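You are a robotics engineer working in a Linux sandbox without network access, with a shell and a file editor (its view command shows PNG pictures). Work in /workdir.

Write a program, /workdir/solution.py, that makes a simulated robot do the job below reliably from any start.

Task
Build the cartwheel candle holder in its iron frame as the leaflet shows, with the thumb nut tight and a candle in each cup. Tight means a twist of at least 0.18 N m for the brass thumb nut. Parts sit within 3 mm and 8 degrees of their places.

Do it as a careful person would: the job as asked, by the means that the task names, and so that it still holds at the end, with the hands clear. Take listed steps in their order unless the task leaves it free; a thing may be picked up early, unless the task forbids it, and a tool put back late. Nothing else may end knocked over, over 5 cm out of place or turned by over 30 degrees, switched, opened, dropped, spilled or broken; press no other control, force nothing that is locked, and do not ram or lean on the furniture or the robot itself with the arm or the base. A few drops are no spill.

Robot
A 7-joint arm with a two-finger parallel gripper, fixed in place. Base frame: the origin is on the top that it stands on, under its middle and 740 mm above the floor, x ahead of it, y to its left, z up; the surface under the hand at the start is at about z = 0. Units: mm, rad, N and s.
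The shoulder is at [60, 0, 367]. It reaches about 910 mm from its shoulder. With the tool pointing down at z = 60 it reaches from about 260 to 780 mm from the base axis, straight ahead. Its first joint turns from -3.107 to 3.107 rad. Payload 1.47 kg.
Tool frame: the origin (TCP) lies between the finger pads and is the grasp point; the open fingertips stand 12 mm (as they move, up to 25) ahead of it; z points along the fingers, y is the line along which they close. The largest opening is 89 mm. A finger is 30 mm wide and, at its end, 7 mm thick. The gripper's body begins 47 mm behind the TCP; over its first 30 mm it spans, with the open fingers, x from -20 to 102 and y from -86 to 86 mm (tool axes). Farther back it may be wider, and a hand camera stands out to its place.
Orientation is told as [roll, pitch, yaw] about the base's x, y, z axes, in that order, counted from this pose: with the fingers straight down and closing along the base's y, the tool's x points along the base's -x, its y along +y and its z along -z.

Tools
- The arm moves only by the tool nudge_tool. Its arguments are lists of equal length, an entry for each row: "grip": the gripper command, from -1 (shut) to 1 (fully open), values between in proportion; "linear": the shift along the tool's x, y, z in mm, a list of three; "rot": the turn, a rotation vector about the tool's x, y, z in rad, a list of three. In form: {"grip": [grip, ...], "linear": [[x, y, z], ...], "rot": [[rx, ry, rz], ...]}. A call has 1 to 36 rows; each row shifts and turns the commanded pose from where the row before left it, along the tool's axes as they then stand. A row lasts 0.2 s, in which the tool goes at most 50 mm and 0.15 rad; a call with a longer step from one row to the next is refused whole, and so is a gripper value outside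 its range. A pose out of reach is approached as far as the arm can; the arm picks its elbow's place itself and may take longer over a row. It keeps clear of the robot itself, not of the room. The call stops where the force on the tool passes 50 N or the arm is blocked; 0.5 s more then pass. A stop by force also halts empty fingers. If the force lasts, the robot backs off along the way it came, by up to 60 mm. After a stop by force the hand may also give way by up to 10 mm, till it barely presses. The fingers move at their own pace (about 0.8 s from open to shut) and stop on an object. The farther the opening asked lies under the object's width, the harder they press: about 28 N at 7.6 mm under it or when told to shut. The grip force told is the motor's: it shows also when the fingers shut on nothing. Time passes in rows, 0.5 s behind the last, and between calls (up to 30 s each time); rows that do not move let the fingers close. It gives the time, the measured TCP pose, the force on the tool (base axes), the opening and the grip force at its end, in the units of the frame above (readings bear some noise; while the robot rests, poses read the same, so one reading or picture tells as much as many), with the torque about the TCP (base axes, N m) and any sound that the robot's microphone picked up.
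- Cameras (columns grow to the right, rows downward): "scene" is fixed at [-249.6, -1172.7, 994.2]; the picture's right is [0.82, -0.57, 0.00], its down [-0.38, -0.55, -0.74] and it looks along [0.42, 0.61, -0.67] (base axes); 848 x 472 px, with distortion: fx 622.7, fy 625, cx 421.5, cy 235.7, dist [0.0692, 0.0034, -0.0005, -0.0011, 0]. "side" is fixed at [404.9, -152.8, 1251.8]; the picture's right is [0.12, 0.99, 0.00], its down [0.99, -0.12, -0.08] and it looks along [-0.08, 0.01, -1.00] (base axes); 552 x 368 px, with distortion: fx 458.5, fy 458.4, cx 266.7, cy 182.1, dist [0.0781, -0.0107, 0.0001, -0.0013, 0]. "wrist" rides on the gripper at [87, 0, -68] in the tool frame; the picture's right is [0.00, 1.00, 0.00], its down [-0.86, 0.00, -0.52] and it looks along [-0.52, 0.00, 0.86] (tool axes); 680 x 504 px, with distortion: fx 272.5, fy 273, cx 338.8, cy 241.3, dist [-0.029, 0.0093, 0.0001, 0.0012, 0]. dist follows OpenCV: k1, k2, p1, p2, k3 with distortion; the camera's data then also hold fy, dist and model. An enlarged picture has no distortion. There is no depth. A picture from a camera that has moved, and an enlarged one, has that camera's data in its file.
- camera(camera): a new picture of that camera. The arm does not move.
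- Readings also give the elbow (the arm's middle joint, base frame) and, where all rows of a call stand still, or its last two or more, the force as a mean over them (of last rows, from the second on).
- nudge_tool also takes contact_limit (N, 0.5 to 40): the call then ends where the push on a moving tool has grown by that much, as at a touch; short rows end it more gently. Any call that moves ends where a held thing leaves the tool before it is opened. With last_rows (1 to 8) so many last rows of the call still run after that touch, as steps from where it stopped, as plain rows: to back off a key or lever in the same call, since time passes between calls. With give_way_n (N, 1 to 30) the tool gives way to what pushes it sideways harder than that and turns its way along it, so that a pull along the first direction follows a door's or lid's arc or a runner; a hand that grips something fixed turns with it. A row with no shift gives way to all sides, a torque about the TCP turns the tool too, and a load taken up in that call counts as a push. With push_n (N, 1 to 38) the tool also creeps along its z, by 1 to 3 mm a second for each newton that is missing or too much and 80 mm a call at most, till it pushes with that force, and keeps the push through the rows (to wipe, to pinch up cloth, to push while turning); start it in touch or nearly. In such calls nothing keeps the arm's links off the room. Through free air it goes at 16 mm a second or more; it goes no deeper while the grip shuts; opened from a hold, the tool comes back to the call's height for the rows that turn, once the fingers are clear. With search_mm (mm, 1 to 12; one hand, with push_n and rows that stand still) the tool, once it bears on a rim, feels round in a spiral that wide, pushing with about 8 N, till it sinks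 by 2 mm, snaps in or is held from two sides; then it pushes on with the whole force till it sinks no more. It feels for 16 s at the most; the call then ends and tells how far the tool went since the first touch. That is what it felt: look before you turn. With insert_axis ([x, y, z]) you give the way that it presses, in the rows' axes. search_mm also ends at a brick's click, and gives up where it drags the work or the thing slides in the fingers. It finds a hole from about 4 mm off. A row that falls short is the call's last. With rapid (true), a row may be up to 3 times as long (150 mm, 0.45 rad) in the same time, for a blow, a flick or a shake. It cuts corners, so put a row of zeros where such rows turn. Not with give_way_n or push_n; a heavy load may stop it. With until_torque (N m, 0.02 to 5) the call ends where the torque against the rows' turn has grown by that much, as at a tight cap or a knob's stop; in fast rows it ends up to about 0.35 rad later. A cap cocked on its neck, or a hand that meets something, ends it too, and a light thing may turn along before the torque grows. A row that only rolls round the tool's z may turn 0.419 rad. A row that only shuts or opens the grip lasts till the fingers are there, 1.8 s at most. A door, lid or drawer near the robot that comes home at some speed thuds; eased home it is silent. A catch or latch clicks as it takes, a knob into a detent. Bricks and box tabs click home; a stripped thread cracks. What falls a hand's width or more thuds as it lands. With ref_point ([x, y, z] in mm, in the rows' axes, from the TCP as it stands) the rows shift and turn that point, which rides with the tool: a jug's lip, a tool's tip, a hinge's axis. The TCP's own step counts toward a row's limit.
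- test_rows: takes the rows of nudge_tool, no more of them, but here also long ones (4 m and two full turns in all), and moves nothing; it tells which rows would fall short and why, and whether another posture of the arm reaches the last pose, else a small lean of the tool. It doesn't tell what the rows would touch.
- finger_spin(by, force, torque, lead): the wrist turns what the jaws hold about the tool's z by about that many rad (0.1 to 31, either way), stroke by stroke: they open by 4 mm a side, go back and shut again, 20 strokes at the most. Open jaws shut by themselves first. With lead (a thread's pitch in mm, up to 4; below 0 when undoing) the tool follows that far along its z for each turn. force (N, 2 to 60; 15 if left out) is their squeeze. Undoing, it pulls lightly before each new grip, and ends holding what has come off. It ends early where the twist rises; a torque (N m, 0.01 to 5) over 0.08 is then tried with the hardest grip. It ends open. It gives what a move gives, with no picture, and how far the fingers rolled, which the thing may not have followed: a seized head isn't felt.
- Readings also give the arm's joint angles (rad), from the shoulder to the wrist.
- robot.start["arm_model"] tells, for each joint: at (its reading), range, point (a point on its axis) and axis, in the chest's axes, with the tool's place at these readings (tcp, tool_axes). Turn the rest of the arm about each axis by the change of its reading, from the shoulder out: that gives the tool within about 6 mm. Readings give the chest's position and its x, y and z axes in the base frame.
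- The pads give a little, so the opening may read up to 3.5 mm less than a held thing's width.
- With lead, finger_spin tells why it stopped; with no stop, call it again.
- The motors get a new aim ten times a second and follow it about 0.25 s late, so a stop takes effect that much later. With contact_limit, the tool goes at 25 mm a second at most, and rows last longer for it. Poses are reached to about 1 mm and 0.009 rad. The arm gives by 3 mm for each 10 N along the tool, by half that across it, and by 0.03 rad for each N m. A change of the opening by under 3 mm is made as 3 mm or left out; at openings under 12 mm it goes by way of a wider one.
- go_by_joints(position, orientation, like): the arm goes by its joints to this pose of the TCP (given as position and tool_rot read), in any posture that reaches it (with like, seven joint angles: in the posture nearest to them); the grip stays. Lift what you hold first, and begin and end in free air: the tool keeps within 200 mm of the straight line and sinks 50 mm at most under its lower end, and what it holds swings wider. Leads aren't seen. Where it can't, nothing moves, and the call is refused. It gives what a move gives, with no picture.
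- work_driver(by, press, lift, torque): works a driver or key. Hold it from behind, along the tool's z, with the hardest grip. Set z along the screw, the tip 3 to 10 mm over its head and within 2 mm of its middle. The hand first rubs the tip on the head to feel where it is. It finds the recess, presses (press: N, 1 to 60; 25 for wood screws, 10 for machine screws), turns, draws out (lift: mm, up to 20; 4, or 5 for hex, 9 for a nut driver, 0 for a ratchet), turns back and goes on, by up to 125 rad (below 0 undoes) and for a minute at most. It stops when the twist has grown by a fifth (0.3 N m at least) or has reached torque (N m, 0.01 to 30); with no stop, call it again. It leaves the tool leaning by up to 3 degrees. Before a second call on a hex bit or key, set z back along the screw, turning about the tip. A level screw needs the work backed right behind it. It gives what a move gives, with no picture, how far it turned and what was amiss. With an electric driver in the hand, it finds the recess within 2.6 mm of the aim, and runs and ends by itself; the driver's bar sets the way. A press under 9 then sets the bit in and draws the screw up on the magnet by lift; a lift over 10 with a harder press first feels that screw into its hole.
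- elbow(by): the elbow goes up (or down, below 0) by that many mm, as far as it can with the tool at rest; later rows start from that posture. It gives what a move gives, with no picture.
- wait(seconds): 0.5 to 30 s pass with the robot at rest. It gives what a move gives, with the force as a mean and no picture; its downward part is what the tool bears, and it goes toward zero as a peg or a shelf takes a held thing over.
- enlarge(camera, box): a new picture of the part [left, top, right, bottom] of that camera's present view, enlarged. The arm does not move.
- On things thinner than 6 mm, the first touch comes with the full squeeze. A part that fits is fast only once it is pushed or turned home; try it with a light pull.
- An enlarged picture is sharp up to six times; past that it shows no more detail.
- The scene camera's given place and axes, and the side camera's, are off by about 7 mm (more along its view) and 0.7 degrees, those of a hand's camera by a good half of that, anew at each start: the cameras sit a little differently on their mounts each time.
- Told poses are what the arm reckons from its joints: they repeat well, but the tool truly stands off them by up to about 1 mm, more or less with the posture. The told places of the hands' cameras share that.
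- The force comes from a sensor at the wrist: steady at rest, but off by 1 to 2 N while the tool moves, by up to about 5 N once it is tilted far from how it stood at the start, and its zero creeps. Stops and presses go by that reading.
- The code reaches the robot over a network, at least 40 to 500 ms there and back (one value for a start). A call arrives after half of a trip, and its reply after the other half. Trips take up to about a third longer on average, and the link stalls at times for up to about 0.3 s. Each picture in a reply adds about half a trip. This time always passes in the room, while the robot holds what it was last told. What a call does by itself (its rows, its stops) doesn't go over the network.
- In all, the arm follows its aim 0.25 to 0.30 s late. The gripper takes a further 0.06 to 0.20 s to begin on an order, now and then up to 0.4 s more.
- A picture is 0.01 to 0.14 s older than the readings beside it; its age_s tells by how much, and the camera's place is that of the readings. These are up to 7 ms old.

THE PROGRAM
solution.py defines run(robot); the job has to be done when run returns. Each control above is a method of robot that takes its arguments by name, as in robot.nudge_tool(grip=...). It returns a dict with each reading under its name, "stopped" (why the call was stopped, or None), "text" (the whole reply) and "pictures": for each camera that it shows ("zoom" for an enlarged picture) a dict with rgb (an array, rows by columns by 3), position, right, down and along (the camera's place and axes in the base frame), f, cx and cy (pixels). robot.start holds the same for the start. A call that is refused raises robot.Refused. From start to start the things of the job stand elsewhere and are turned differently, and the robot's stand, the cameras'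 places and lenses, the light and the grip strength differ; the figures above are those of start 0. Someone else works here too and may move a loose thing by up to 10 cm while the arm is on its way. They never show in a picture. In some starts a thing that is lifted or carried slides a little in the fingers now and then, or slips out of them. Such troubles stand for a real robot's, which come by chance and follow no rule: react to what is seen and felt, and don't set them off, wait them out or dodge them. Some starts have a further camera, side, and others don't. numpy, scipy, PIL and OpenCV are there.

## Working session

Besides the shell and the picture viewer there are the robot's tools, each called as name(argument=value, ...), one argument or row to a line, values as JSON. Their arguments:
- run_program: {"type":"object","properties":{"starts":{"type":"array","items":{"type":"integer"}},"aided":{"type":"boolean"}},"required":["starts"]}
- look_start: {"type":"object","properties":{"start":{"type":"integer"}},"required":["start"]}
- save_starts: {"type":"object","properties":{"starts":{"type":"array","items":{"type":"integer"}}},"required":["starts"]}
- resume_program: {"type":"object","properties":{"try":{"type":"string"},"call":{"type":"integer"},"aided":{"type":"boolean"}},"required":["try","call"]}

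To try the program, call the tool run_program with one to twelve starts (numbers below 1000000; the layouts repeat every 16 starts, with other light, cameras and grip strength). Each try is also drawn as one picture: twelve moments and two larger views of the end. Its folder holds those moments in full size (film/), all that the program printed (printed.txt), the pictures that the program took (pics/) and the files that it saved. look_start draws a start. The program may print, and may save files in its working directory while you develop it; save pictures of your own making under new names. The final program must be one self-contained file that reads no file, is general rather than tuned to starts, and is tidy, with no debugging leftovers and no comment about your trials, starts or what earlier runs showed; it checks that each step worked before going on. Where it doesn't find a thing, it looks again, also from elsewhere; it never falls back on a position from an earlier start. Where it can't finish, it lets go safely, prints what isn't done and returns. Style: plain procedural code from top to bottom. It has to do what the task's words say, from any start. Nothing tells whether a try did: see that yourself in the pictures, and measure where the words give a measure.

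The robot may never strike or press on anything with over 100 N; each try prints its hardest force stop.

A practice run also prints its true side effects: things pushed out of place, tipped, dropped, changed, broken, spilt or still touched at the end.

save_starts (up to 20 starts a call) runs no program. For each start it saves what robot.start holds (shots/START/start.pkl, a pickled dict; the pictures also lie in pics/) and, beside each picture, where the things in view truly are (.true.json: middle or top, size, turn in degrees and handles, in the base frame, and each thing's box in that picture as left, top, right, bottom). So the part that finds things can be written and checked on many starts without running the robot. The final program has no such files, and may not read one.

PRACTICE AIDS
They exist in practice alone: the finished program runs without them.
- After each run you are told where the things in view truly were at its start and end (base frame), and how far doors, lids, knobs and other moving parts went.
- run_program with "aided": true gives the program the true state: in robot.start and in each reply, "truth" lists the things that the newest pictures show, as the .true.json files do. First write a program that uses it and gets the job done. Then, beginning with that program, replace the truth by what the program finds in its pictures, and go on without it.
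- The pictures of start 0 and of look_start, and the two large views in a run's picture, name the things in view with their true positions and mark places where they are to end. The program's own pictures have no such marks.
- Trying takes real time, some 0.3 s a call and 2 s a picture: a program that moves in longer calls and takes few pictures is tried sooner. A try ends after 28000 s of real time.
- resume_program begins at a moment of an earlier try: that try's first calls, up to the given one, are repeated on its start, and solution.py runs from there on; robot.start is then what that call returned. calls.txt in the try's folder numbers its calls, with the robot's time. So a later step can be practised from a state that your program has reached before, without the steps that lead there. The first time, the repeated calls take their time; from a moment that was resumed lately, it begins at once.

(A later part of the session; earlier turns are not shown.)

View /workdir/tmp/sc1.png

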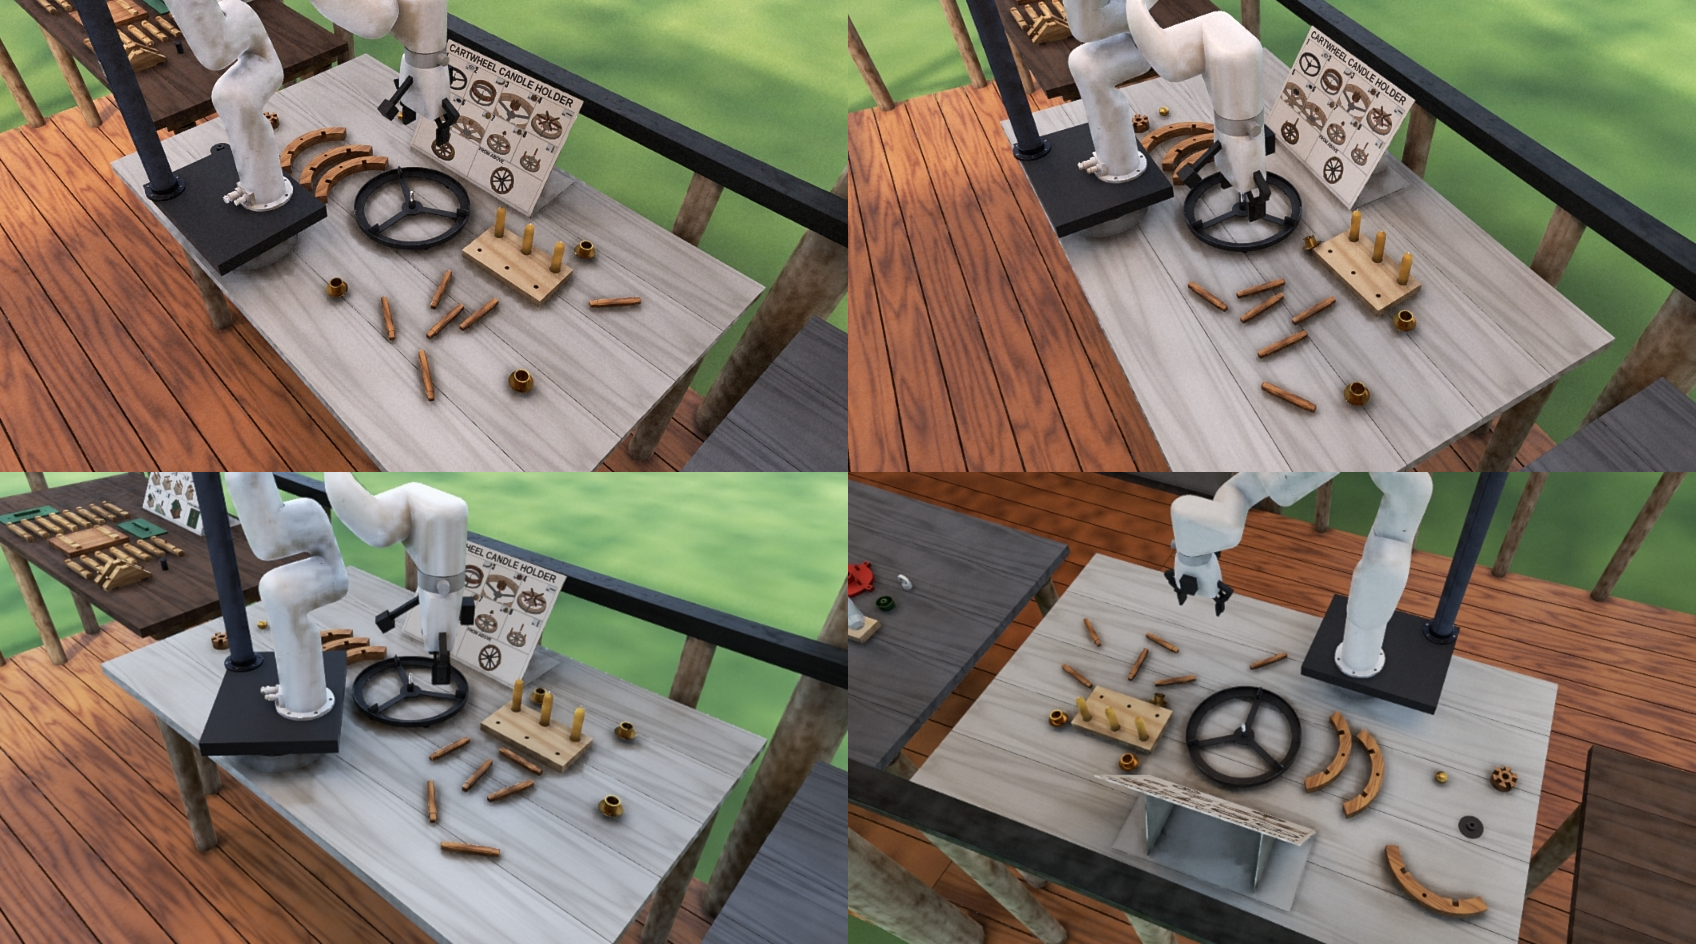

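View /workdir/tmp/sc2.png

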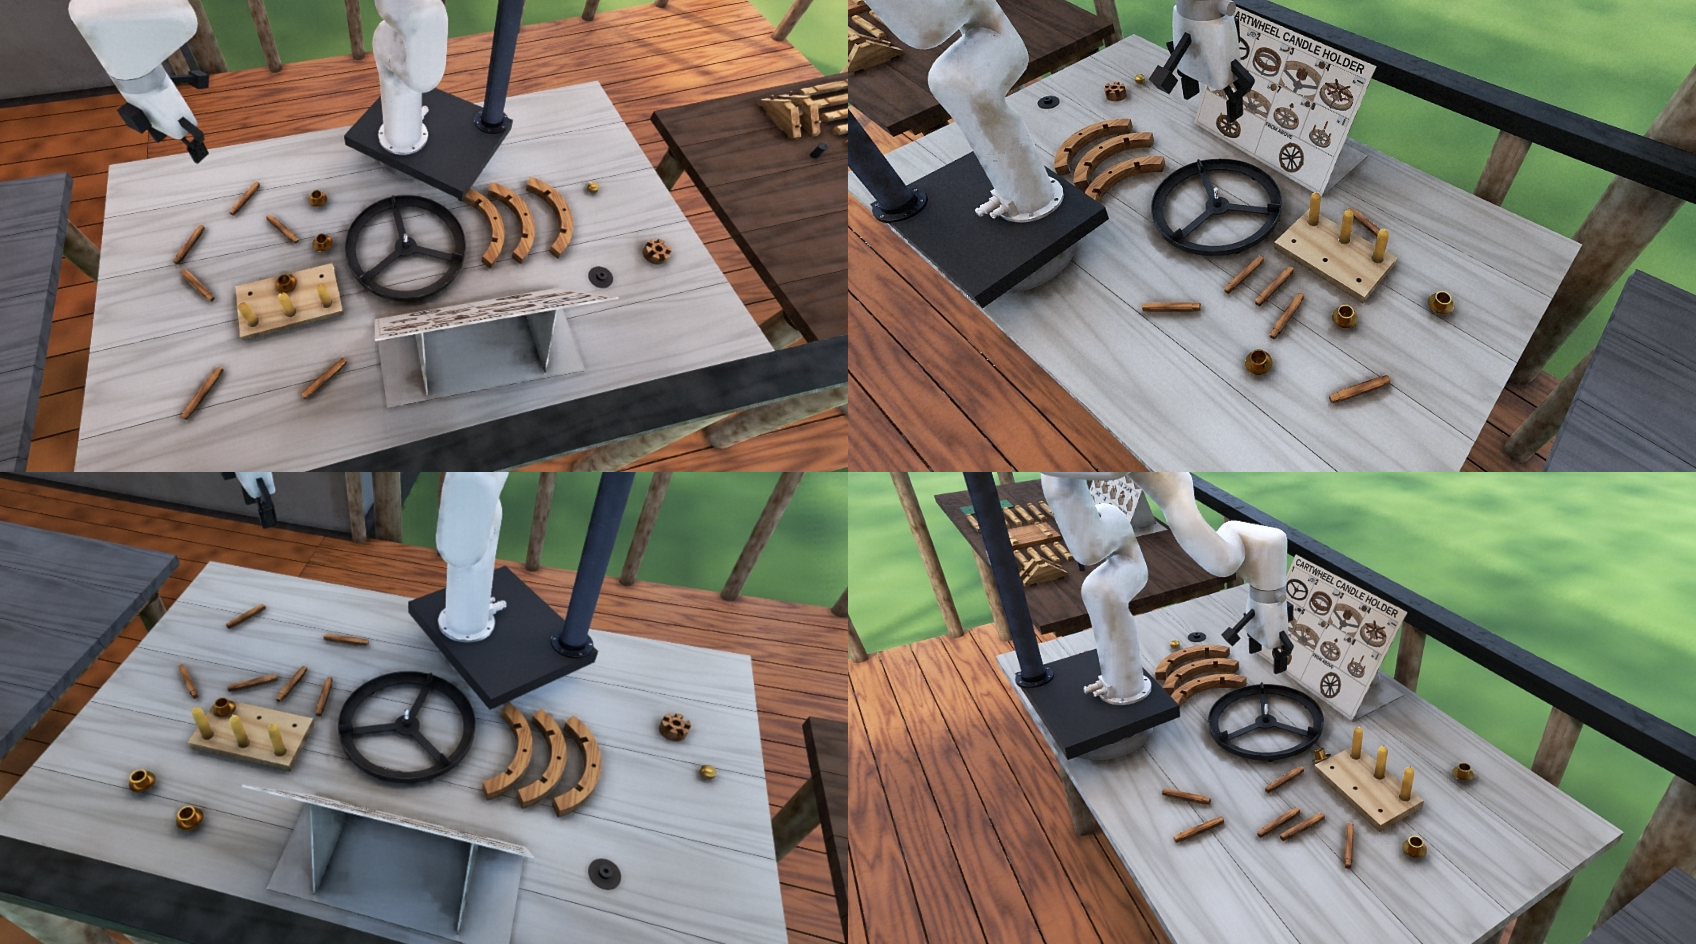

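View /workdir/tmp/sc3.png

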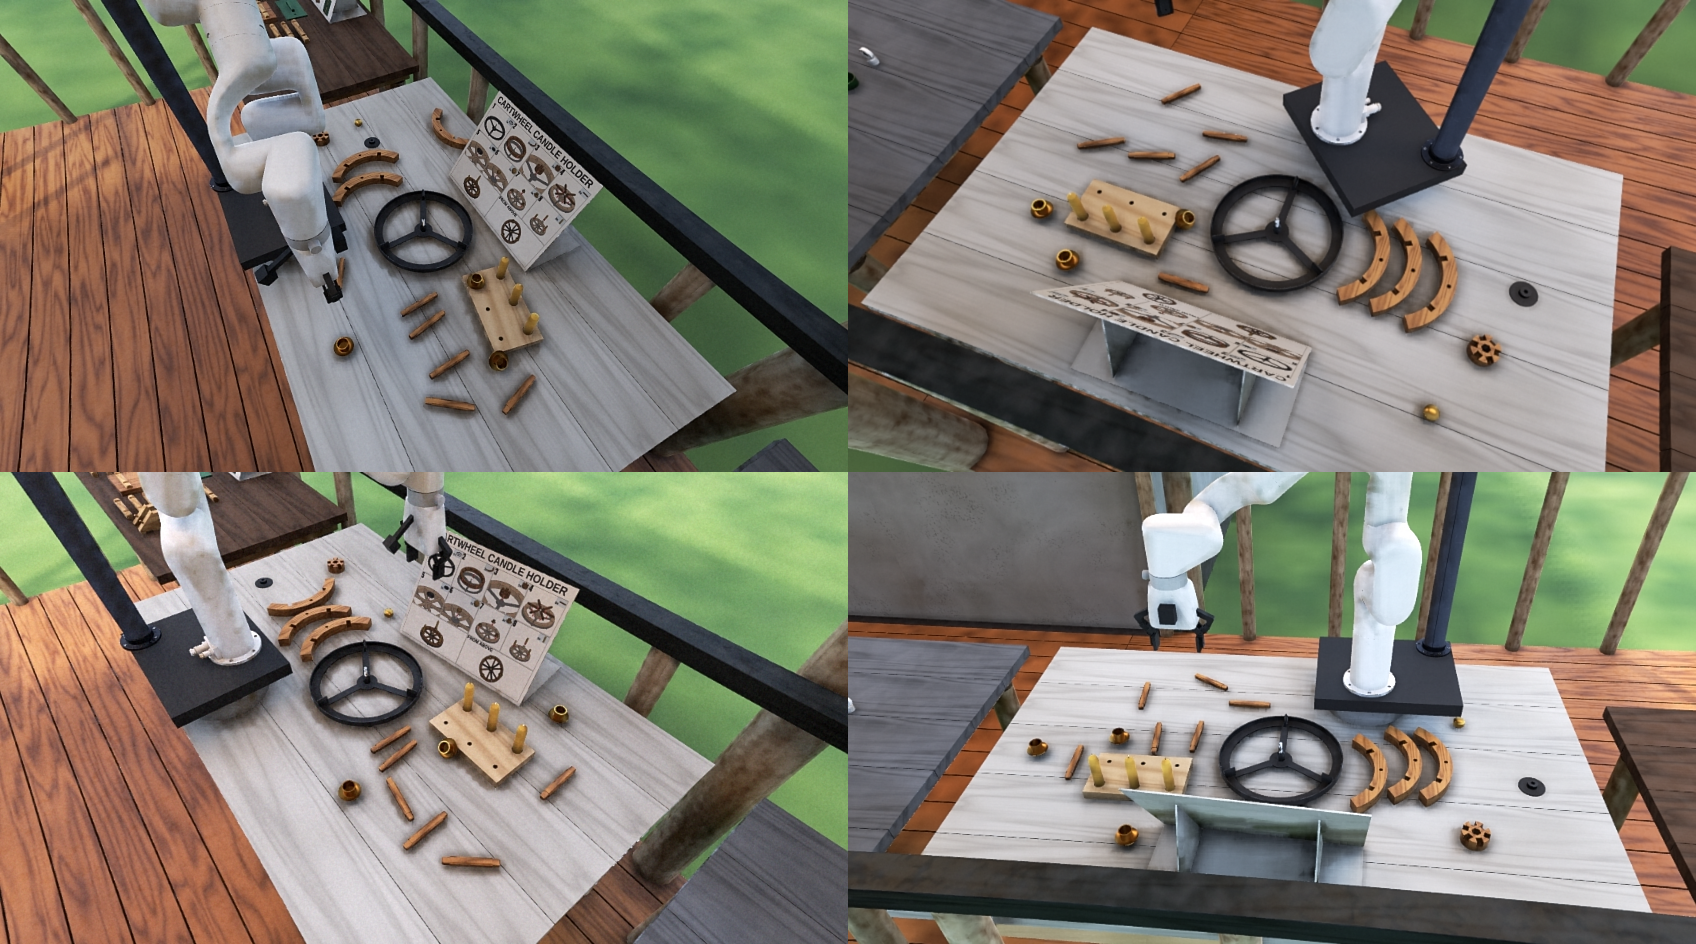

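```bash
cd /workdir; python3 -c "
import pickle, json
for s in range(16):
    d=pickle.load(open(f'shots/{s}/start.pkl','rb'))
    print('START',s,d['position'],d['tool_rot'],d['joint angles'],d['chest position'],d['chest axes'][0], 'side',d['pictures']['side']['position'],d['pictures']['side']['rgb'].shape, 'wrist',d['pictures']['wrist']['f'],d['pictures']['wrist']['rgb'].shape)
    seen={}
    for c in ['scene','wrist','side']:
        t=json.load(open(f'shots/{s}/pics/000_{c}.true.json'))
        for x in t['things']:
            seen[(x['name'],tuple(x['centre']))]=x
    for k in sorted(seen):
        x=seen[k]
        print('   ',x['name'],x['centre'],x['size'],x['yaw'],x['tilt'],x['foot_top_z'], {a:b for a,b in x.items() if a not in('name','centre','size','yaw','tilt','foot_top_z','box')} or '')
"
```

```text
START 0 [462.3, -7.5, 280.8] [0.002, 0.0, 0.001] [1.356, -0.604, -1.241, 2.323, -0.635, 1.127, -2.656] [-0.1, -0.1, 367.1] [1.0, 0.0004, 0.0] side [ 404.9 -152.8 1251.8] (368, 552, 3) wrist 272.5 (504, 680, 3)
    beeswax candle [430.0, -545.0, 56.0] [22.0, 22.0, 102.0] -90.0 0 [5.0, 107.0] 
    beeswax candle [430.0, -465.0, 56.0] [22.0, 22.0, 102.0] -90.0 0 [5.0, 107.0] 
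    beeswax candle [430.0, -385.0, 56.0] [22.0, 22.0, 102.0] -90.0 0 [5.0, 107.0] 
    brass candle cup [287.0, -672.0, 18.0] [48.0, 48.0, 36.0] -83.0 0 [0.0, 36.0] 
    brass candle cup [507.0, -435.0, 18.0] [48.0, 48.0, 36.0] -172.0 0 [0.0, 36.0] 
    brass candle cup [560.0, -526.0, 18.0] [48.0, 48.0, 36.0] 137.0 0 [0.0, 36.0] 
    curved rim piece [300.0, 132.0, 13.0] [79.0, 238.0, 26.0] 90.0 0 [0.0, 26.0] 
    curved rim piece [301.0, 239.0, 13.0] [79.0, 238.0, 26.0] 98.0 0 [0.0, 26.0] 
    curved rim piece [345.0, 56.0, 13.0] [79.0, 238.0, 26.0] 91.0 0 [0.0, 26.0] 
    iron wheel frame [327.0, -168.0, 32.0] [289.0, 289.0, 63.0] -5.0 0 [0.0, 63.0] 
    slotted wheel hub [316.0, 417.0, 13.0] [55.0, 56.0, 26.0] -12.0 0 [0.0, 26.0] 
    wheel spoke [76.0, -484.0, 8.0] [110.0, 15.0, 15.0] -142.0 0 [0.0, 15.0] 
    wheel spoke [216.0, -412.0, 8.0] [110.0, 15.0, 15.0] 163.0 0 [0.0, 15.0] 
    wheel spoke [230.0, -355.0, 8.0] [110.0, 15.0, 15.0] 0.0 0 [0.0, 15.0] 
    wheel spoke [263.0, -497.0, 8.0] [110.0, 15.0, 15.0] -26.0 0 [0.0, 15.0] 
    wheel spoke [456.0, -648.0, 8.0] [110.0, 15.0, 15.0] 76.0 0 [0.0, 15.0] 
START 1 [348.3, -276.5, 347.4] [0.0, 0.0, 0.002] [-0.874, -0.248, 0.101, 2.241, 0.026, 1.148, 2.353] [-0.1, 0.1, 367.1] [1.0, 0.0004, 0.0] side [ 286.7 -542.3 1575.6] (368, 552, 3) wrist 272.5 (504, 680, 3)
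    beeswax candle [380.0, -595.0, 56.0] [22.0, 22.0, 102.0] -90.0 0 [5.0, 107.0] 
    beeswax candle [380.0, -515.0, 56.0] [22.0, 22.0, 102.0] -90.0 0 [5.0, 107.0] 
    beeswax candle [380.0, -435.0, 56.0] [22.0, 22.0, 102.0] -90.0 0 [5.0, 107.0] 
    brass candle cup [20.0, -236.0, 18.0] [48.0, 48.0, 36.0] -173.0 0 [0.0, 36.0] 
    brass candle cup [227.0, -661.0, 18.0] [48.0, 48.0, 36.0] 50.0 0 [0.0, 36.0] 
    brass candle cup [452.0, -458.0, 18.0] [48.0, 48.0, 36.0] 150.0 0 [0.0, 36.0] 
    curved rim piece [243.0, 194.0, 13.0] [79.0, 238.0, 26.0] 104.0 0 [0.0, 26.0] 
    curved rim piece [250.0, 81.0, 13.0] [79.0, 238.0, 26.0] 90.0 0 [0.0, 26.0] 
    curved rim piece [299.0, 5.0, 13.0] [79.0, 238.0, 26.0] 92.0 0 [0.0, 26.0] 
    iron wheel frame [274.0, -201.0, 32.0] [289.0, 289.0, 63.0] -1.0 0 [0.0, 63.0] 
    slotted wheel hub [465.0, 229.0, 13.0] [55.0, 56.0, 26.0] -34.0 0 [0.0, 26.0] 
    wheel spoke [-11.0, -332.0, 8.0] [110.0, 15.0, 15.0] 168.0 0 [0.0, 15.0] 
    wheel spoke [141.0, -442.0, 8.0] [110.0, 15.0, 15.0] 3.0 0 [0.0, 15.0] 
    wheel spoke [246.0, -440.0, 8.0] [110.0, 15.0, 15.0] 102.0 0 [0.0, 15.0] 
    wheel spoke [367.0, -732.0, 8.0] [110.0, 15.0, 15.0] 101.0 0 [0.0, 15.0] 
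    wheel spoke [375.0, -378.0, 8.0] [110.0, 15.0, 15.0] 7.0 0 [0.0, 15.0] 
START 2 [374.2, -277.1, 346.1] [0.0, 0.0, 0.002] [-0.848, -0.182, 0.117, 2.18, 0.023, 1.143, 2.398] [-0.0, -0.1, 367.0] [1.0, 0.0004, 0.0] side [ 642.1 -154.1 1523.4] (368, 552, 3) wrist 272.5 (504, 680, 3)
    beeswax candle [430.0, -595.0, 56.0] [22.0, 22.0, 102.0] -90.0 0 [5.0, 107.0] 
    beeswax candle [430.0, -515.0, 56.0] [22.0, 22.0, 102.0] -90.0 0 [5.0, 107.0] 
    beeswax candle [430.0, -435.0, 56.0] [22.0, 22.0, 102.0] -90.0 0 [5.0, 107.0] 
    brass candle cup [305.0, -392.0, 18.0] [48.0, 48.0, 36.0] 148.0 0 [0.0, 36.0] 
    brass candle cup [316.0, -577.0, 17.0] [48.0, 48.0, 36.0] 96.0 39 [-14.0, 47.0] 
    brass candle cup [537.0, -491.0, 18.0] [48.0, 48.0, 36.0] -142.0 0 [0.0, 36.0] 
    curved rim piece [300.0, 14.0, 13.0] [79.0, 238.0, 26.0] 90.0 0 [0.0, 26.0] 
    curved rim piece [300.0, 82.0, 13.0] [79.0, 238.0, 26.0] 90.0 0 [0.0, 26.0] 
    curved rim piece [300.0, 150.0, 13.0] [79.0, 238.0, 26.0] 90.0 0 [0.0, 26.0] 
    iron wheel frame [310.0, -200.0, 32.0] [289.0, 289.0, 63.0] 0.0 0 [0.0, 63.0] 
    slotted wheel hub [170.0, 324.0, 13.0] [55.0, 56.0, 26.0] -109.0 0 [0.0, 26.0] 
    wheel spoke [58.0, -554.0, 8.0] [110.0, 15.0, 15.0] -78.0 0 [0.0, 15.0] 
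    wheel spoke [68.0, -261.0, 8.0] [110.0, 15.0, 15.0] 12.0 0 [0.0, 15.0] 
    wheel spoke [154.0, -533.0, 8.0] [110.0, 15.0, 15.0] -14.0 0 [0.0, 15.0] 
    wheel spoke [219.0, -441.0, 8.0] [110.0, 15.0, 15.0] 113.0 0 [0.0, 15.0] 
    wheel spoke [222.0, -706.0, 8.0] [110.0, 15.0, 15.0] 80.0 0 [0.0, 15.0] 
START 3 [274.7, -450.3, 257.6] [0.0, 0.0, 0.002] [-1.044, 0.171, -0.087, 2.04, 0.017, 0.93, 2.002] [-0.0, -0.1, 367.0] [1.0, 0.0004, 0.0] side [111.4 505.6 856. ] (368, 552, 3) wrist 272.5 (504, 680, 3)
    beeswax candle [430.0, -645.0, 56.0] [22.0, 22.0, 102.0] -90.0 0 [5.0, 107.0] 
    beeswax candle [430.0, -565.0, 56.0] [22.0, 22.0, 102.0] -90.0 0 [5.0, 107.0] 
    beeswax candle [430.0, -485.0, 56.0] [22.0, 22.0, 102.0] -90.0 0 [5.0, 107.0] 
    brass candle cup [317.0, -546.0, 17.0] [48.0, 48.0, 36.0] 101.0 40 [-15.0, 50.0] 
    brass candle cup [612.0, -420.0, 18.0] [48.0, 48.0, 36.0] 75.0 0 [0.0, 36.0] 
    brass candle cup [621.0, -523.0, 18.0] [48.0, 48.0, 36.0] -124.0 0 [0.0, 36.0] 
    curved rim piece [266.0, -42.0, 13.0] [79.0, 238.0, 26.0] 88.0 0 [0.0, 26.0] 
    curved rim piece [300.0, 32.0, 13.0] [79.0, 238.0, 26.0] 90.0 0 [0.0, 26.0] 
    curved rim piece [300.0, 100.0, 13.0] [79.0, 238.0, 26.0] 90.0 0 [0.0, 26.0] 
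    iron wheel frame [318.0, -270.0, 32.0] [289.0, 289.0, 63.0] 0.0 0 [0.0, 63.0] 
    slotted wheel hub [114.0, 235.0, 13.0] [55.0, 56.0, 26.0] -93.0 0 [0.0, 26.0] 
    wheel spoke [95.0, -377.0, 8.0] [110.0, 15.0, 15.0] 72.0 0 [0.0, 15.0] 
    wheel spoke [134.0, -533.0, 8.0] [110.0, 15.0, 15.0] -12.0 0 [0.0, 15.0] 
    wheel spoke [198.0, -787.0, 8.0] [110.0, 15.0, 15.0] -80.0 0 [0.0, 15.0] 
    wheel spoke [199.0, -480.0, 8.0] [110.0, 15.0, 15.0] -4.0 0 [0.0, 15.0] 
    wheel spoke [214.0, -589.0, 8.0] [110.0, 15.0, 15.0] -1.0 0 [0.0, 15.0] 
START 4 [281.6, -312.4, 342.2] [0.0, 0.002, 0.0] [-1.054, -0.3, 0.091, 2.304, 0.028, 1.138, 2.162] [-0.0, -0.0, 366.9] [1.0, 0.0004, 0.0] side [ 226.3 -156.6 1258.4] (368, 552, 3) wrist 272.5 (504, 680, 3)
    beeswax candle [425.0, -411.0, 56.0] [22.0, 22.0, 102.0] -86.0 0 [5.0, 107.0] 
    beeswax candle [431.0, -491.0, 56.0] [22.0, 22.0, 102.0] -86.0 0 [5.0, 107.0] 
    beeswax candle [436.0, -571.0, 56.0] [22.0, 22.0, 102.0] -86.0 0 [5.0, 107.0] 
    brass candle cup [46.0, -282.0, 18.0] [48.0, 48.0, 36.0] -81.0 0 [0.0, 36.0] 
    brass candle cup [168.0, -708.0, 18.0] [48.0, 48.0, 36.0] 164.0 0 [0.0, 36.0] 
    brass candle cup [536.0, -578.0, 18.0] [48.0, 48.0, 36.0] 115.0 0 [0.0, 36.0] 
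    curved rim piece [296.0, 186.0, 13.0] [79.0, 238.0, 26.0] 96.0 0 [0.0, 26.0] 
    curved rim piece [300.0, 14.0, 13.0] [79.0, 238.0, 26.0] 90.0 0 [0.0, 26.0] 
    curved rim piece [300.0, 82.0, 13.0] [79.0, 238.0, 26.0] 90.0 0 [0.0, 26.0] 
    iron wheel frame [344.0, -193.0, 32.0] [289.0, 289.0, 63.0] 2.0 0 [0.0, 63.0] 
    slotted wheel hub [283.0, 365.0, 13.0] [55.0, 56.0, 26.0] -169.0 0 [0.0, 26.0] 
    wheel spoke [81.0, -414.0, 8.0] [110.0, 15.0, 15.0] -120.0 0 [0.0, 15.0] 
    wheel spoke [164.0, -502.0, 8.0] [110.0, 15.0, 15.0] -175.0 0 [0.0, 15.0] 
    wheel spoke [218.0, -433.0, 8.0] [110.0, 15.0, 15.0] 27.0 0 [0.0, 15.0] 
    wheel spoke [230.0, -538.0, 8.0] [110.0, 15.0, 15.0] 0.0 0 [0.0, 15.0] 
    wheel spoke [468.0, -711.0, 8.0] [110.0, 15.0, 15.0] 143.0 0 [0.0, 15.0] 
START 5 [135.4, -493.1, 340.4] [0.0, 0.0, 0.0] [-1.405, 0.087, -0.016, 1.897, 0.002, 1.157, 1.721] [-0.2, -0.2, 367.1] [1.0, 0.0004, 0.0] side [ 438.8 -122.8 1183.2] (368, 552, 3) wrist 272.5 (504, 680, 3)
    beeswax candle [453.0, -424.0, 56.0] [22.0, 22.0, 102.0] -85.0 0 [5.0, 107.0] 
    beeswax candle [460.0, -503.0, 56.0] [22.0, 22.0, 102.0] -85.0 0 [5.0, 107.0] 
    beeswax candle [467.0, -583.0, 56.0] [22.0, 22.0, 102.0] -85.0 0 [5.0, 107.0] 
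    brass candle cup [221.0, -754.0, 18.0] [48.0, 48.0, 36.0] -45.0 0 [0.0, 36.0] 
    brass candle cup [362.0, -385.0, 17.0] [48.0, 48.0, 36.0] -22.0 40 [-18.0, 52.0] 
    brass candle cup [404.0, -667.0, 18.0] [48.0, 48.0, 36.0] -1.0 0 [0.0, 36.0] 
    curved rim piece [267.0, 167.0, 13.0] [79.0, 238.0, 26.0] 87.0 0 [0.0, 26.0] 
    curved rim piece [300.0, 14.0, 13.0] [79.0, 238.0, 26.0] 90.0 0 [0.0, 26.0] 
    curved rim piece [300.0, 82.0, 13.0] [79.0, 238.0, 26.0] 90.0 0 [0.0, 26.0] 
    iron wheel frame [287.0, -193.0, 32.0] [289.0, 289.0, 63.0] 3.0 0 [0.0, 63.0] 
    slotted wheel hub [204.0, 274.0, 13.0] [55.0, 56.0, 26.0] -104.0 0 [0.0, 26.0] 
    wheel spoke [90.0, -396.0, 8.0] [110.0, 15.0, 15.0] 110.0 0 [0.0, 15.0] 
    wheel spoke [112.0, -691.0, 8.0] [110.0, 15.0, 15.0] 122.0 0 [0.0, 15.0] 
    wheel spoke [175.0, -483.0, 8.0] [110.0, 15.0, 15.0] 8.0 0 [0.0, 15.0] 
    wheel spoke [199.0, -435.0, 8.0] [110.0, 15.0, 15.0] -9.0 0 [0.0, 15.0] 
    wheel spoke [266.0, -544.0, 8.0] [110.0, 15.0, 15.0] 5.0 0 [0.0, 15.0] 
START 6 [334.5, -186.7, 318.0] [-0.002, 0.0, 0.003] [-0.895, -0.482, 0.269, 2.508, 0.136, 1.105, 2.421] [-0.1, 0.0, 367.0] [1.0, 0.0, 0.0] side [ 483.5  379.3 1205.3] (368, 552, 3) wrist 272.5 (504, 680, 3)
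    beeswax candle [541.0, 67.0, 56.0] [22.0, 22.0, 102.0] -45.0 0 [5.0, 107.0] 
    beeswax candle [598.0, 11.0, 56.0] [22.0, 22.0, 102.0] -45.0 0 [5.0, 107.0] 
    beeswax candle [654.0, -46.0, 56.0] [22.0, 22.0, 102.0] -45.0 0 [5.0, 107.0] 
    brass candle cup [608.0, 120.0, 18.0] [48.0, 48.0, 36.0] 90.0 0 [0.0, 36.0] 
    brass candle cup [675.0, -252.0, 18.0] [48.0, 48.0, 36.0] -74.0 0 [0.0, 36.0] 
    brass candle cup [776.0, -21.0, 18.0] [48.0, 48.0, 36.0] 139.0 0 [0.0, 36.0] 
    curved rim piece [36.0, 388.0, 13.0] [79.0, 238.0, 26.0] 135.0 0 [0.0, 26.0] 
    curved rim piece [84.0, 340.0, 13.0] [79.0, 238.0, 26.0] 135.0 0 [0.0, 26.0] 
    curved rim piece [132.0, 292.0, 13.0] [79.0, 238.0, 26.0] 135.0 0 [0.0, 26.0] 
    iron wheel frame [293.0, 166.0, 32.0] [289.0, 289.0, 63.0] 44.0 0 [0.0, 63.0] 
    slotted wheel hub [-221.0, 424.0, 13.0] [55.0, 56.0, 26.0] -174.0 0 [0.0, 26.0] 
    wheel spoke [325.0, -214.0, 8.0] [110.0, 15.0, 15.0] -90.0 0 [0.0, 15.0] 
    wheel spoke [375.0, -54.0, 8.0] [110.0, 15.0, 15.0] -145.0 0 [0.0, 15.0] 
    wheel spoke [389.0, -340.0, 8.0] [110.0, 15.0, 15.0] 168.0 0 [0.0, 15.0] 
    wheel spoke [426.0, -141.0, 8.0] [110.0, 15.0, 15.0] 52.0 0 [0.0, 15.0] 
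    wheel spoke [524.0, -101.0, 8.0] [110.0, 15.0, 15.0] 134.0 0 [0.0, 15.0] 
START 7 [159.0, -383.2, 248.6] [0.002, -0.002, 0.0] [-1.407, -0.136, 0.087, 2.431, 0.017, 0.848, 1.81] [0.0, -0.1, 367.0] [1.0, 0.0004, 0.0] side [  -7.  -185.3 1278.3] (368, 552, 3) wrist 272.5 (504, 680, 3)
    beeswax candle [430.0, -595.0, 56.0] [22.0, 22.0, 102.0] -90.0 0 [5.0, 107.0] 
    beeswax candle [430.0, -515.0, 56.0] [22.0, 22.0, 102.0] -90.0 0 [5.0, 107.0] 
    beeswax candle [430.0, -435.0, 56.0] [22.0, 22.0, 102.0] -90.0 0 [5.0, 107.0] 
    brass candle cup [316.0, -455.0, 17.0] [48.0, 48.0, 36.0] 82.0 39 [-15.0, 48.0] 
    brass candle cup [457.0, -664.0, 18.0] [48.0, 48.0, 36.0] 149.0 0 [0.0, 36.0] 
    brass candle cup [504.0, -438.0, 18.0] [48.0, 48.0, 36.0] 5.0 0 [0.0, 36.0] 
    curved rim piece [300.0, 14.0, 13.0] [79.0, 238.0, 26.0] 90.0 0 [0.0, 26.0] 
    curved rim piece [325.0, 106.0, 13.0] [79.0, 238.0, 26.0] 97.0 0 [0.0, 26.0] 
    curved rim piece [537.0, 307.0, 13.0] [79.0, 238.0, 26.0] -13.0 0 [0.0, 26.0] 
    iron wheel frame [329.0, -210.0, 32.0] [289.0, 289.0, 63.0] 4.0 0 [0.0, 63.0] 
    slotted wheel hub [216.0, 413.0, 13.0] [55.0, 56.0, 26.0] -6.0 0 [0.0, 26.0] 
    wheel spoke [81.0, -241.0, 8.0] [110.0, 15.0, 15.0] 136.0 0 [0.0, 15.0] 
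    wheel spoke [129.0, -541.0, 8.0] [110.0, 15.0, 15.0] 78.0 0 [0.0, 15.0] 
    wheel spoke [166.0, -740.0, 8.0] [110.0, 15.0, 15.0] 51.0 0 [0.0, 15.0] 
    wheel spoke [221.0, -566.0, 8.0] [110.0, 15.0, 15.0] 4.0 0 [0.0, 15.0] 
    wheel spoke [235.0, -447.0, 8.0] [110.0, 15.0, 15.0] 122.0 0 [0.0, 15.0] 
START 8 [482.5, -217.9, 338.3] [-0.001, 0.0, 0.0] [-0.41, 0.012, -0.066, 1.995, 0.002, 1.134, 2.665] [0.1, -0.1, 367.1] [1.0, 0.0, 0.0] side [ 602.4 -880.1  478.6] (368, 552, 3) wrist 272.5 (504, 680, 3)
    beeswax candle [511.0, 80.0, 56.0] [22.0, 22.0, 102.0] -43.0 0 [5.0, 107.0] 
    beeswax candle [569.0, 25.0, 56.0] [22.0, 22.0, 102.0] -43.0 0 [5.0, 107.0] 
    beeswax candle [628.0, -30.0, 56.0] [22.0, 22.0, 102.0] -43.0 0 [5.0, 107.0] 
    brass candle cup [289.0, -116.0, 18.0] [48.0, 48.0, 36.0] -41.0 0 [0.0, 36.0] 
    brass candle cup [388.0, -26.0, 18.0] [48.0, 48.0, 36.0] -12.0 0 [0.0, 36.0] 
    brass candle cup [521.0, -26.0, 28.0] [48.0, 48.0, 36.0] -43.0 0 [11.0, 46.0] 
    curved rim piece [21.0, 416.0, 13.0] [79.0, 238.0, 26.0] 132.0 0 [0.0, 26.0] 
    curved rim piece [84.0, 340.0, 13.0] [79.0, 238.0, 26.0] 135.0 0 [0.0, 26.0] 
    curved rim piece [133.0, 282.0, 13.0] [79.0, 238.0, 26.0] 136.0 0 [0.0, 26.0] 
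    iron wheel frame [290.0, 148.0, 32.0] [289.0, 289.0, 63.0] 45.0 0 [0.0, 63.0] 
    slotted wheel hub [-5.0, 667.0, 13.0] [55.0, 56.0, 26.0] 123.0 0 [0.0, 26.0] 
    wheel spoke [378.0, -280.0, 8.0] [110.0, 15.0, 15.0] -176.0 0 [0.0, 15.0] 
    wheel spoke [402.0, -140.0, 8.0] [110.0, 15.0, 15.0] 80.0 0 [0.0, 15.0] 
    wheel spoke [550.0, -299.0, 8.0] [110.0, 15.0, 15.0] -169.0 0 [0.0, 15.0] 
    wheel spoke [621.0, -204.0, 8.0] [110.0, 15.0, 15.0] -100.0 0 [0.0, 15.0] 
    wheel spoke [645.0, 172.0, 8.0] [110.0, 15.0, 15.0] -15.0 0 [0.0, 15.0] 
START 9 [283.2, -310.9, 350.7] [0.0, 0.0, 0.0] [-1.047, -0.309, 0.089, 2.286, 0.03, 1.162, 2.168] [0.2, -0.1, 367.1] [1.0, 0.0004, 0.0] side [  37.8 -237.8 1227.2] (368, 552, 3) wrist 272.5 (504, 680, 3)
    beeswax candle [430.0, -595.0, 56.0] [22.0, 22.0, 102.0] -90.0 0 [5.0, 107.0] 
    beeswax candle [430.0, -515.0, 56.0] [22.0, 22.0, 102.0] -90.0 0 [5.0, 107.0] 
    beeswax candle [430.0, -435.0, 56.0] [22.0, 22.0, 102.0] -90.0 0 [5.0, 107.0] 
    brass candle cup [103.0, -552.0, 18.0] [48.0, 48.0, 36.0] 177.0 0 [0.0, 36.0] 
    brass candle cup [275.0, -618.0, 18.0] [48.0, 48.0, 36.0] 142.0 0 [0.0, 36.0] 
    brass candle cup [416.0, -743.0, 18.0] [48.0, 48.0, 36.0] 58.0 0 [0.0, 36.0] 
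    curved rim piece [255.0, -6.0, 13.0] [79.0, 238.0, 26.0] 89.0 0 [0.0, 26.0] 
    curved rim piece [300.0, 82.0, 13.0] [79.0, 238.0, 26.0] 90.0 0 [0.0, 26.0] 
    curved rim piece [303.0, 161.0, 13.0] [79.0, 238.0, 26.0] 92.0 0 [0.0, 26.0] 
    iron wheel frame [343.0, -233.0, 32.0] [289.0, 289.0, 63.0] 1.0 0 [0.0, 63.0] 
    slotted wheel hub [489.0, 282.0, 13.0] [55.0, 56.0, 26.0] 98.0 0 [0.0, 26.0] 
    wheel spoke [91.0, -346.0, 8.0] [110.0, 15.0, 15.0] 129.0 0 [0.0, 15.0] 
    wheel spoke [178.0, -714.0, 8.0] [110.0, 15.0, 15.0] 149.0 0 [0.0, 15.0] 
    wheel spoke [238.0, -404.0, 8.0] [110.0, 15.0, 15.0] -1.0 0 [0.0, 15.0] 
    wheel spoke [254.0, -469.0, 8.0] [110.0, 15.0, 15.0] 0.0 0 [0.0, 15.0] 
    wheel spoke [512.0, -521.0, 8.0] [110.0, 15.0, 15.0] 78.0 0 [0.0, 15.0] 
START 10 [387.5, -287.5, 325.0] [0.004, 0.0, 0.0] [-0.824, -0.105, 0.099, 2.162, 0.014, 1.086, 2.41] [-0.0, -0.0, 367.1] [1.0, 0.0, 0.0] side [ 551.8 -747.9 1242.3] (368, 552, 3) wrist 272.5 (504, 680, 3)
    beeswax candle [541.0, 67.0, 56.0] [22.0, 22.0, 102.0] -45.0 0 [5.0, 107.0] 
    beeswax candle [598.0, 11.0, 56.0] [22.0, 22.0, 102.0] -45.0 0 [5.0, 107.0] 
    beeswax candle [654.0, -46.0, 56.0] [22.0, 22.0, 102.0] -45.0 0 [5.0, 107.0] 
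    brass candle cup [605.0, -95.0, 28.0] [48.0, 48.0, 36.0] -45.0 0 [11.0, 46.0] 
    brass candle cup [738.0, 123.0, 18.0] [48.0, 48.0, 36.0] 100.0 0 [0.0, 36.0] 
    brass candle cup [794.0, -2.0, 18.0] [48.0, 48.0, 36.0] 41.0 0 [0.0, 36.0] 
    curved rim piece [36.0, 388.0, 13.0] [79.0, 238.0, 26.0] 135.0 0 [0.0, 26.0] 
    curved rim piece [84.0, 340.0, 13.0] [79.0, 238.0, 26.0] 135.0 0 [0.0, 26.0] 
    curved rim piece [132.0, 292.0, 13.0] [79.0, 238.0, 26.0] 135.0 0 [0.0, 26.0] 
    iron wheel frame [283.0, 126.0, 32.0] [289.0, 289.0, 63.0] 39.0 0 [0.0, 63.0] 
    slotted wheel hub [-200.0, 408.0, 13.0] [55.0, 56.0, 26.0] 92.0 0 [0.0, 26.0] 
    wheel spoke [284.0, -181.0, 8.0] [110.0, 15.0, 15.0] -40.0 0 [0.0, 15.0] 
    wheel spoke [402.0, -40.0, 8.0] [110.0, 15.0, 15.0] -127.0 0 [0.0, 15.0] 
    wheel spoke [449.0, -110.0, 8.0] [110.0, 15.0, 15.0] 35.0 0 [0.0, 15.0] 
    wheel spoke [525.0, -155.0, 8.0] [110.0, 15.0, 15.0] 169.0 0 [0.0, 15.0] 
    wheel spoke [648.0, -231.0, 8.0] [110.0, 15.0, 15.0] -89.0 0 [0.0, 15.0] 
START 11 [301.3, -258.9, 246.2] [0.0, 0.0, 0.002] [-0.909, -0.278, 0.087, 2.574, 0.031, 0.843, 2.295] [0.0, -0.0, 366.9] [1.0, 0.0004, 0.0] side [ 578.6 -206.6 1194.9] (368, 552, 3) wrist 272.5 (504, 680, 3)
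    beeswax candle [430.0, -595.0, 56.0] [22.0, 22.0, 102.0] -90.0 0 [5.0, 107.0] 
    beeswax candle [430.0, -515.0, 56.0] [22.0, 22.0, 102.0] -90.0 0 [5.0, 107.0] 
    beeswax candle [430.0, -435.0, 56.0] [22.0, 22.0, 102.0] -90.0 0 [5.0, 107.0] 
    brass candle cup [351.0, -704.0, 18.0] [48.0, 48.0, 36.0] -113.0 0 [0.0, 36.0] 
    brass candle cup [365.0, -388.0, 17.0] [48.0, 48.0, 36.0] 82.0 39 [-14.0, 47.0] 
    brass candle cup [597.0, -610.0, 18.0] [48.0, 48.0, 36.0] 48.0 0 [0.0, 36.0] 
    curved rim piece [275.0, 5.0, 13.0] [79.0, 238.0, 26.0] 88.0 0 [0.0, 26.0] 
    curved rim piece [300.0, 82.0, 13.0] [79.0, 238.0, 26.0] 90.0 0 [0.0, 26.0] 
    curved rim piece [316.0, 159.0, 13.0] [79.0, 238.0, 26.0] 89.0 0 [0.0, 26.0] 
    iron wheel frame [338.0, -200.0, 32.0] [289.0, 289.0, 63.0] 0.0 0 [0.0, 63.0] 
    slotted wheel hub [76.0, 317.0, 13.0] [55.0, 56.0, 26.0] 10.0 0 [0.0, 26.0] 
    wheel spoke [26.0, -415.0, 8.0] [110.0, 15.0, 15.0] 176.0 0 [0.0, 15.0] 
    wheel spoke [48.0, -316.0, 8.0] [110.0, 15.0, 15.0] -50.0 0 [0.0, 15.0] 
    wheel spoke [173.0, -491.0, 8.0] [110.0, 15.0, 15.0] 5.0 0 [0.0, 15.0] 
    wheel spoke [207.0, -529.0, 8.0] [110.0, 15.0, 15.0] 0.0 0 [0.0, 15.0] 
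    wheel spoke [258.0, -394.0, 8.0] [110.0, 15.0, 15.0] 6.0 0 [0.0, 15.0] 
START 12 [31.4, -360.8, 247.5] [0.0, 0.0, 0.002] [-1.717, -0.251, 0.066, 2.548, 0.023, 0.843, 1.473] [-0.1, 0.0, 366.9] [1.0, 0.0004, 0.0] side [ 506.7 -105.9 1192.6] (368, 552, 3) wrist 272.5 (504, 680, 3)
    beeswax candle [421.0, -587.0, 56.0] [22.0, 22.0, 102.0] -101.0 0 [5.0, 107.0] 
    beeswax candle [436.0, -508.0, 56.0] [22.0, 22.0, 102.0] -101.0 0 [5.0, 107.0] 
    beeswax candle [451.0, -430.0, 56.0] [22.0, 22.0, 102.0] -101.0 0 [5.0, 107.0] 
    brass candle cup [11.0, -411.0, 18.0] [48.0, 48.0, 36.0] 109.0 0 [0.0, 36.0] 
    brass candle cup [318.0, -615.0, 17.0] [48.0, 48.0, 36.0] 131.0 39 [-18.0, 52.0] 
    brass candle cup [382.0, -417.0, 28.0] [48.0, 48.0, 36.0] -101.0 0 [11.0, 46.0] 
    curved rim piece [264.0, 50.0, 13.0] [79.0, 238.0, 26.0] 88.0 0 [0.0, 26.0] 
    curved rim piece [300.0, 150.0, 13.0] [79.0, 238.0, 26.0] 90.0 0 [0.0, 26.0] 
    curved rim piece [631.0, 161.0, 13.0] [79.0, 238.0, 26.0] -178.0 0 [0.0, 26.0] 
    iron wheel frame [345.0, -191.0, 32.0] [289.0, 289.0, 63.0] 2.0 0 [0.0, 63.0] 
    slotted wheel hub [217.0, 334.0, 13.0] [55.0, 56.0, 26.0] 129.0 0 [0.0, 26.0] 
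    wheel spoke [75.0, -218.0, 8.0] [110.0, 15.0, 15.0] -117.0 0 [0.0, 15.0] 
    wheel spoke [215.0, -566.0, 8.0] [110.0, 15.0, 15.0] 4.0 0 [0.0, 15.0] 
    wheel spoke [215.0, -455.0, 8.0] [110.0, 15.0, 15.0] 10.0 0 [0.0, 15.0] 
    wheel spoke [224.0, -396.0, 8.0] [110.0, 15.0, 15.0] 5.0 0 [0.0, 15.0] 
    wheel spoke [319.0, -694.0, 8.0] [110.0, 15.0, 15.0] -164.0 0 [0.0, 15.0] 
START 13 [362.3, -241.9, 350.5] [-0.002, -0.002, 0.002] [-0.934, -0.304, 0.234, 2.274, 0.075, 1.159, 2.402] [0.0, -0.1, 367.0] [1.0, 0.0, 0.0] side [ 476.1 -667.4 1302.2] (368, 552, 3) wrist 272.5 (504, 680, 3)
    beeswax candle [541.0, 67.0, 56.0] [22.0, 22.0, 102.0] -45.0 0 [5.0, 107.0] 
    beeswax candle [598.0, 11.0, 56.0] [22.0, 22.0, 102.0] -45.0 0 [5.0, 107.0] 
    beeswax candle [654.0, -46.0, 56.0] [22.0, 22.0, 102.0] -45.0 0 [5.0, 107.0] 
    brass candle cup [454.0, 46.0, 17.0] [48.0, 48.0, 36.0] -84.0 39 [-18.0, 51.0] 
    brass candle cup [710.0, 42.0, 18.0] [48.0, 48.0, 36.0] -133.0 0 [0.0, 36.0] 
    brass candle cup [731.0, -104.0, 18.0] [48.0, 48.0, 36.0] 12.0 0 [0.0, 36.0] 
    curved rim piece [37.0, 400.0, 13.0] [79.0, 238.0, 26.0] 134.0 0 [0.0, 26.0] 
    curved rim piece [84.0, 340.0, 13.0] [79.0, 238.0, 26.0] 135.0 0 [0.0, 26.0] 
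    curved rim piece [132.0, 292.0, 13.0] [79.0, 238.0, 26.0] 135.0 0 [0.0, 26.0] 
    iron wheel frame [280.0, 153.0, 32.0] [289.0, 289.0, 63.0] 47.0 0 [0.0, 63.0] 
    slotted wheel hub [27.0, 555.0, 13.0] [55.0, 56.0, 26.0] -78.0 0 [0.0, 26.0] 
    wheel spoke [285.0, -144.0, 8.0] [110.0, 15.0, 15.0] 146.0 0 [0.0, 15.0] 
    wheel spoke [335.0, -318.0, 8.0] [110.0, 15.0, 15.0] -172.0 0 [0.0, 15.0] 
    wheel spoke [373.0, -77.0, 8.0] [110.0, 15.0, 15.0] 15.0 0 [0.0, 15.0] 
    wheel spoke [465.0, -158.0, 8.0] [110.0, 15.0, 15.0] 156.0 0 [0.0, 15.0] 
    wheel spoke [508.0, 185.0, 8.0] [110.0, 15.0, 15.0] 139.0 0 [0.0, 15.0] 
START 14 [493.6, -203.5, 261.8] [0.0, 0.0, 0.0] [-0.325, 0.105, -0.117, 2.112, 0.016, 0.925, 2.691] [-0.0, 0.0, 367.1] [1.0, 0.0, 0.0] side [ 647.3   50.4 1520. ] (368, 552, 3) wrist 272.5 (504, 680, 3)
    beeswax candle [424.0, -454.0, 56.0] [22.0, 22.0, 102.0] -89.0 0 [5.0, 107.0] 
    beeswax candle [426.0, -534.0, 56.0] [22.0, 22.0, 102.0] -89.0 0 [5.0, 107.0] 
    beeswax candle [428.0, -614.0, 56.0] [22.0, 22.0, 102.0] -89.0 0 [5.0, 107.0] 
    brass candle cup [80.0, -464.0, 18.0] [48.0, 48.0, 36.0] 154.0 0 [0.0, 36.0] 
    brass candle cup [312.0, -511.0, 17.0] [48.0, 48.0, 36.0] -80.0 39 [-15.0, 48.0] 
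    brass candle cup [583.0, -604.0, 18.0] [48.0, 48.0, 36.0] 5.0 0 [0.0, 36.0] 
    curved rim piece [300.0, 81.0, 13.0] [79.0, 238.0, 26.0] 90.0 0 [0.0, 26.0] 
    curved rim piece [316.0, -6.0, 13.0] [79.0, 238.0, 26.0] 93.0 0 [0.0, 26.0] 
    curved rim piece [341.0, 184.0, 13.0] [79.0, 238.0, 26.0] -87.0 0 [0.0, 26.0] 
    iron wheel frame [288.0, -220.0, 32.0] [289.0, 289.0, 63.0] -2.0 0 [0.0, 63.0] 
    slotted wheel hub [510.0, 291.0, 13.0] [55.0, 56.0, 26.0] 178.0 0 [0.0, 26.0] 
    wheel spoke [152.0, -630.0, 8.0] [110.0, 15.0, 15.0] -178.0 0 [0.0, 15.0] 
    wheel spoke [153.0, -541.0, 8.0] [110.0, 15.0, 15.0] 80.0 0 [0.0, 15.0] 
    wheel spoke [216.0, -452.0, 8.0] [110.0, 15.0, 15.0] 6.0 0 [0.0, 15.0] 
    wheel spoke [230.0, -405.0, 8.0] [110.0, 15.0, 15.0] 0.0 0 [0.0, 15.0] 
    wheel spoke [442.0, -723.0, 8.0] [110.0, 15.0, 15.0] -177.0 0 [0.0, 15.0] 
START 15 [186.7, -432.0, 273.1] [0.0, 0.0, 0.0] [-1.288, -0.002, 0.002, 2.204, 0.0, 0.937, 1.855] [-0.1, -0.0, 367.2] [1.0, 0.0004, 0.0] side [ -32.  -286.9 1241.6] (368, 552, 3) wrist 272.5 (504, 680, 3)
    beeswax candle [380.0, -595.0, 56.0] [22.0, 22.0, 102.0] -90.0 0 [5.0, 107.0] 
    beeswax candle [380.0, -515.0, 56.0] [22.0, 22.0, 102.0] -90.0 0 [5.0, 107.0] 
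    beeswax candle [380.0, -435.0, 56.0] [22.0, 22.0, 102.0] -90.0 0 [5.0, 107.0] 
    brass candle cup [221.0, -599.0, 18.0] [48.0, 48.0, 36.0] 132.0 0 [0.0, 36.0] 
    brass candle cup [276.0, -781.0, 18.0] [48.0, 48.0, 36.0] -121.0 0 [0.0, 36.0] 
    brass candle cup [516.0, -494.0, 18.0] [48.0, 48.0, 36.0] 112.0 0 [0.0, 36.0] 
    curved rim piece [250.0, 81.0, 13.0] [79.0, 238.0, 26.0] 90.0 0 [0.0, 26.0] 
    curved rim piece [250.0, 149.0, 13.0] [79.0, 238.0, 26.0] 90.0 0 [0.0, 26.0] 
    curved rim piece [287.0, 3.0, 13.0] [79.0, 238.0, 26.0] 89.0 0 [0.0, 26.0] 
    iron wheel frame [260.0, -200.0, 32.0] [289.0, 289.0, 63.0] 0.0 0 [0.0, 63.0] 
    slotted wheel hub [448.0, 213.0, 13.0] [55.0, 56.0, 26.0] 98.0 0 [0.0, 26.0] 
    wheel spoke [-32.0, -419.0, 8.0] [110.0, 15.0, 15.0] -119.0 0 [0.0, 15.0] 
    wheel spoke [42.0, -586.0, 8.0] [110.0, 15.0, 15.0] -175.0 0 [0.0, 15.0] 
    wheel spoke [56.0, -301.0, 8.0] [110.0, 15.0, 15.0] 90.0 0 [0.0, 15.0] 
    wheel spoke [192.0, -414.0, 8.0] [110.0, 15.0, 15.0] 178.0 0 [0.0, 15.0] 
    wheel spoke [207.0, -511.0, 8.0] [110.0, 15.0, 15.0] 7.0 0 [0.0, 15.0] 
```

```bash
cd /workdir; cat > solution.py <<'EOF'
import numpy as np, cv2
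def save(name, p):
    cv2.imwrite(name+'.png', p['rgb'][:,:,::-1])
    print(name, {k:(v.shape if k=='rgb' else v) for k,v in p.items()})
def run(robot):
    print(dir(robot))
    r=robot.enlarge(camera='scene', box=[390,30,570,230]); save('leaf_scene', r['pictures']['zoom']); print(r['text'])
    r=robot.enlarge(camera='wrist', box=[20,190,440,470]); save('leaf_wrist', r['pictures']['zoom'])
    r=robot.enlarge(camera='scene', box=[310,160,450,270]); save('frame_scene', r['pictures']['zoom'])
    r=robot.enlarge(camera='scene', box=[250,90,400,200]); save('rims_scene', r['pictures']['zoom'])
    r=robot.enlarge(camera='scene', box=[420,200,590,385]); save('block_scene', r['pictures']['zoom'])
    r=robot.nudge_tool(grip=[1,1], linear=[[30,0,0],[30,0,0]], rot=[[0,0,0],[0,0,0]])
    print(r.keys(), r['text'], r['pictures'].keys())
EOF
```

```text
(no output)
```

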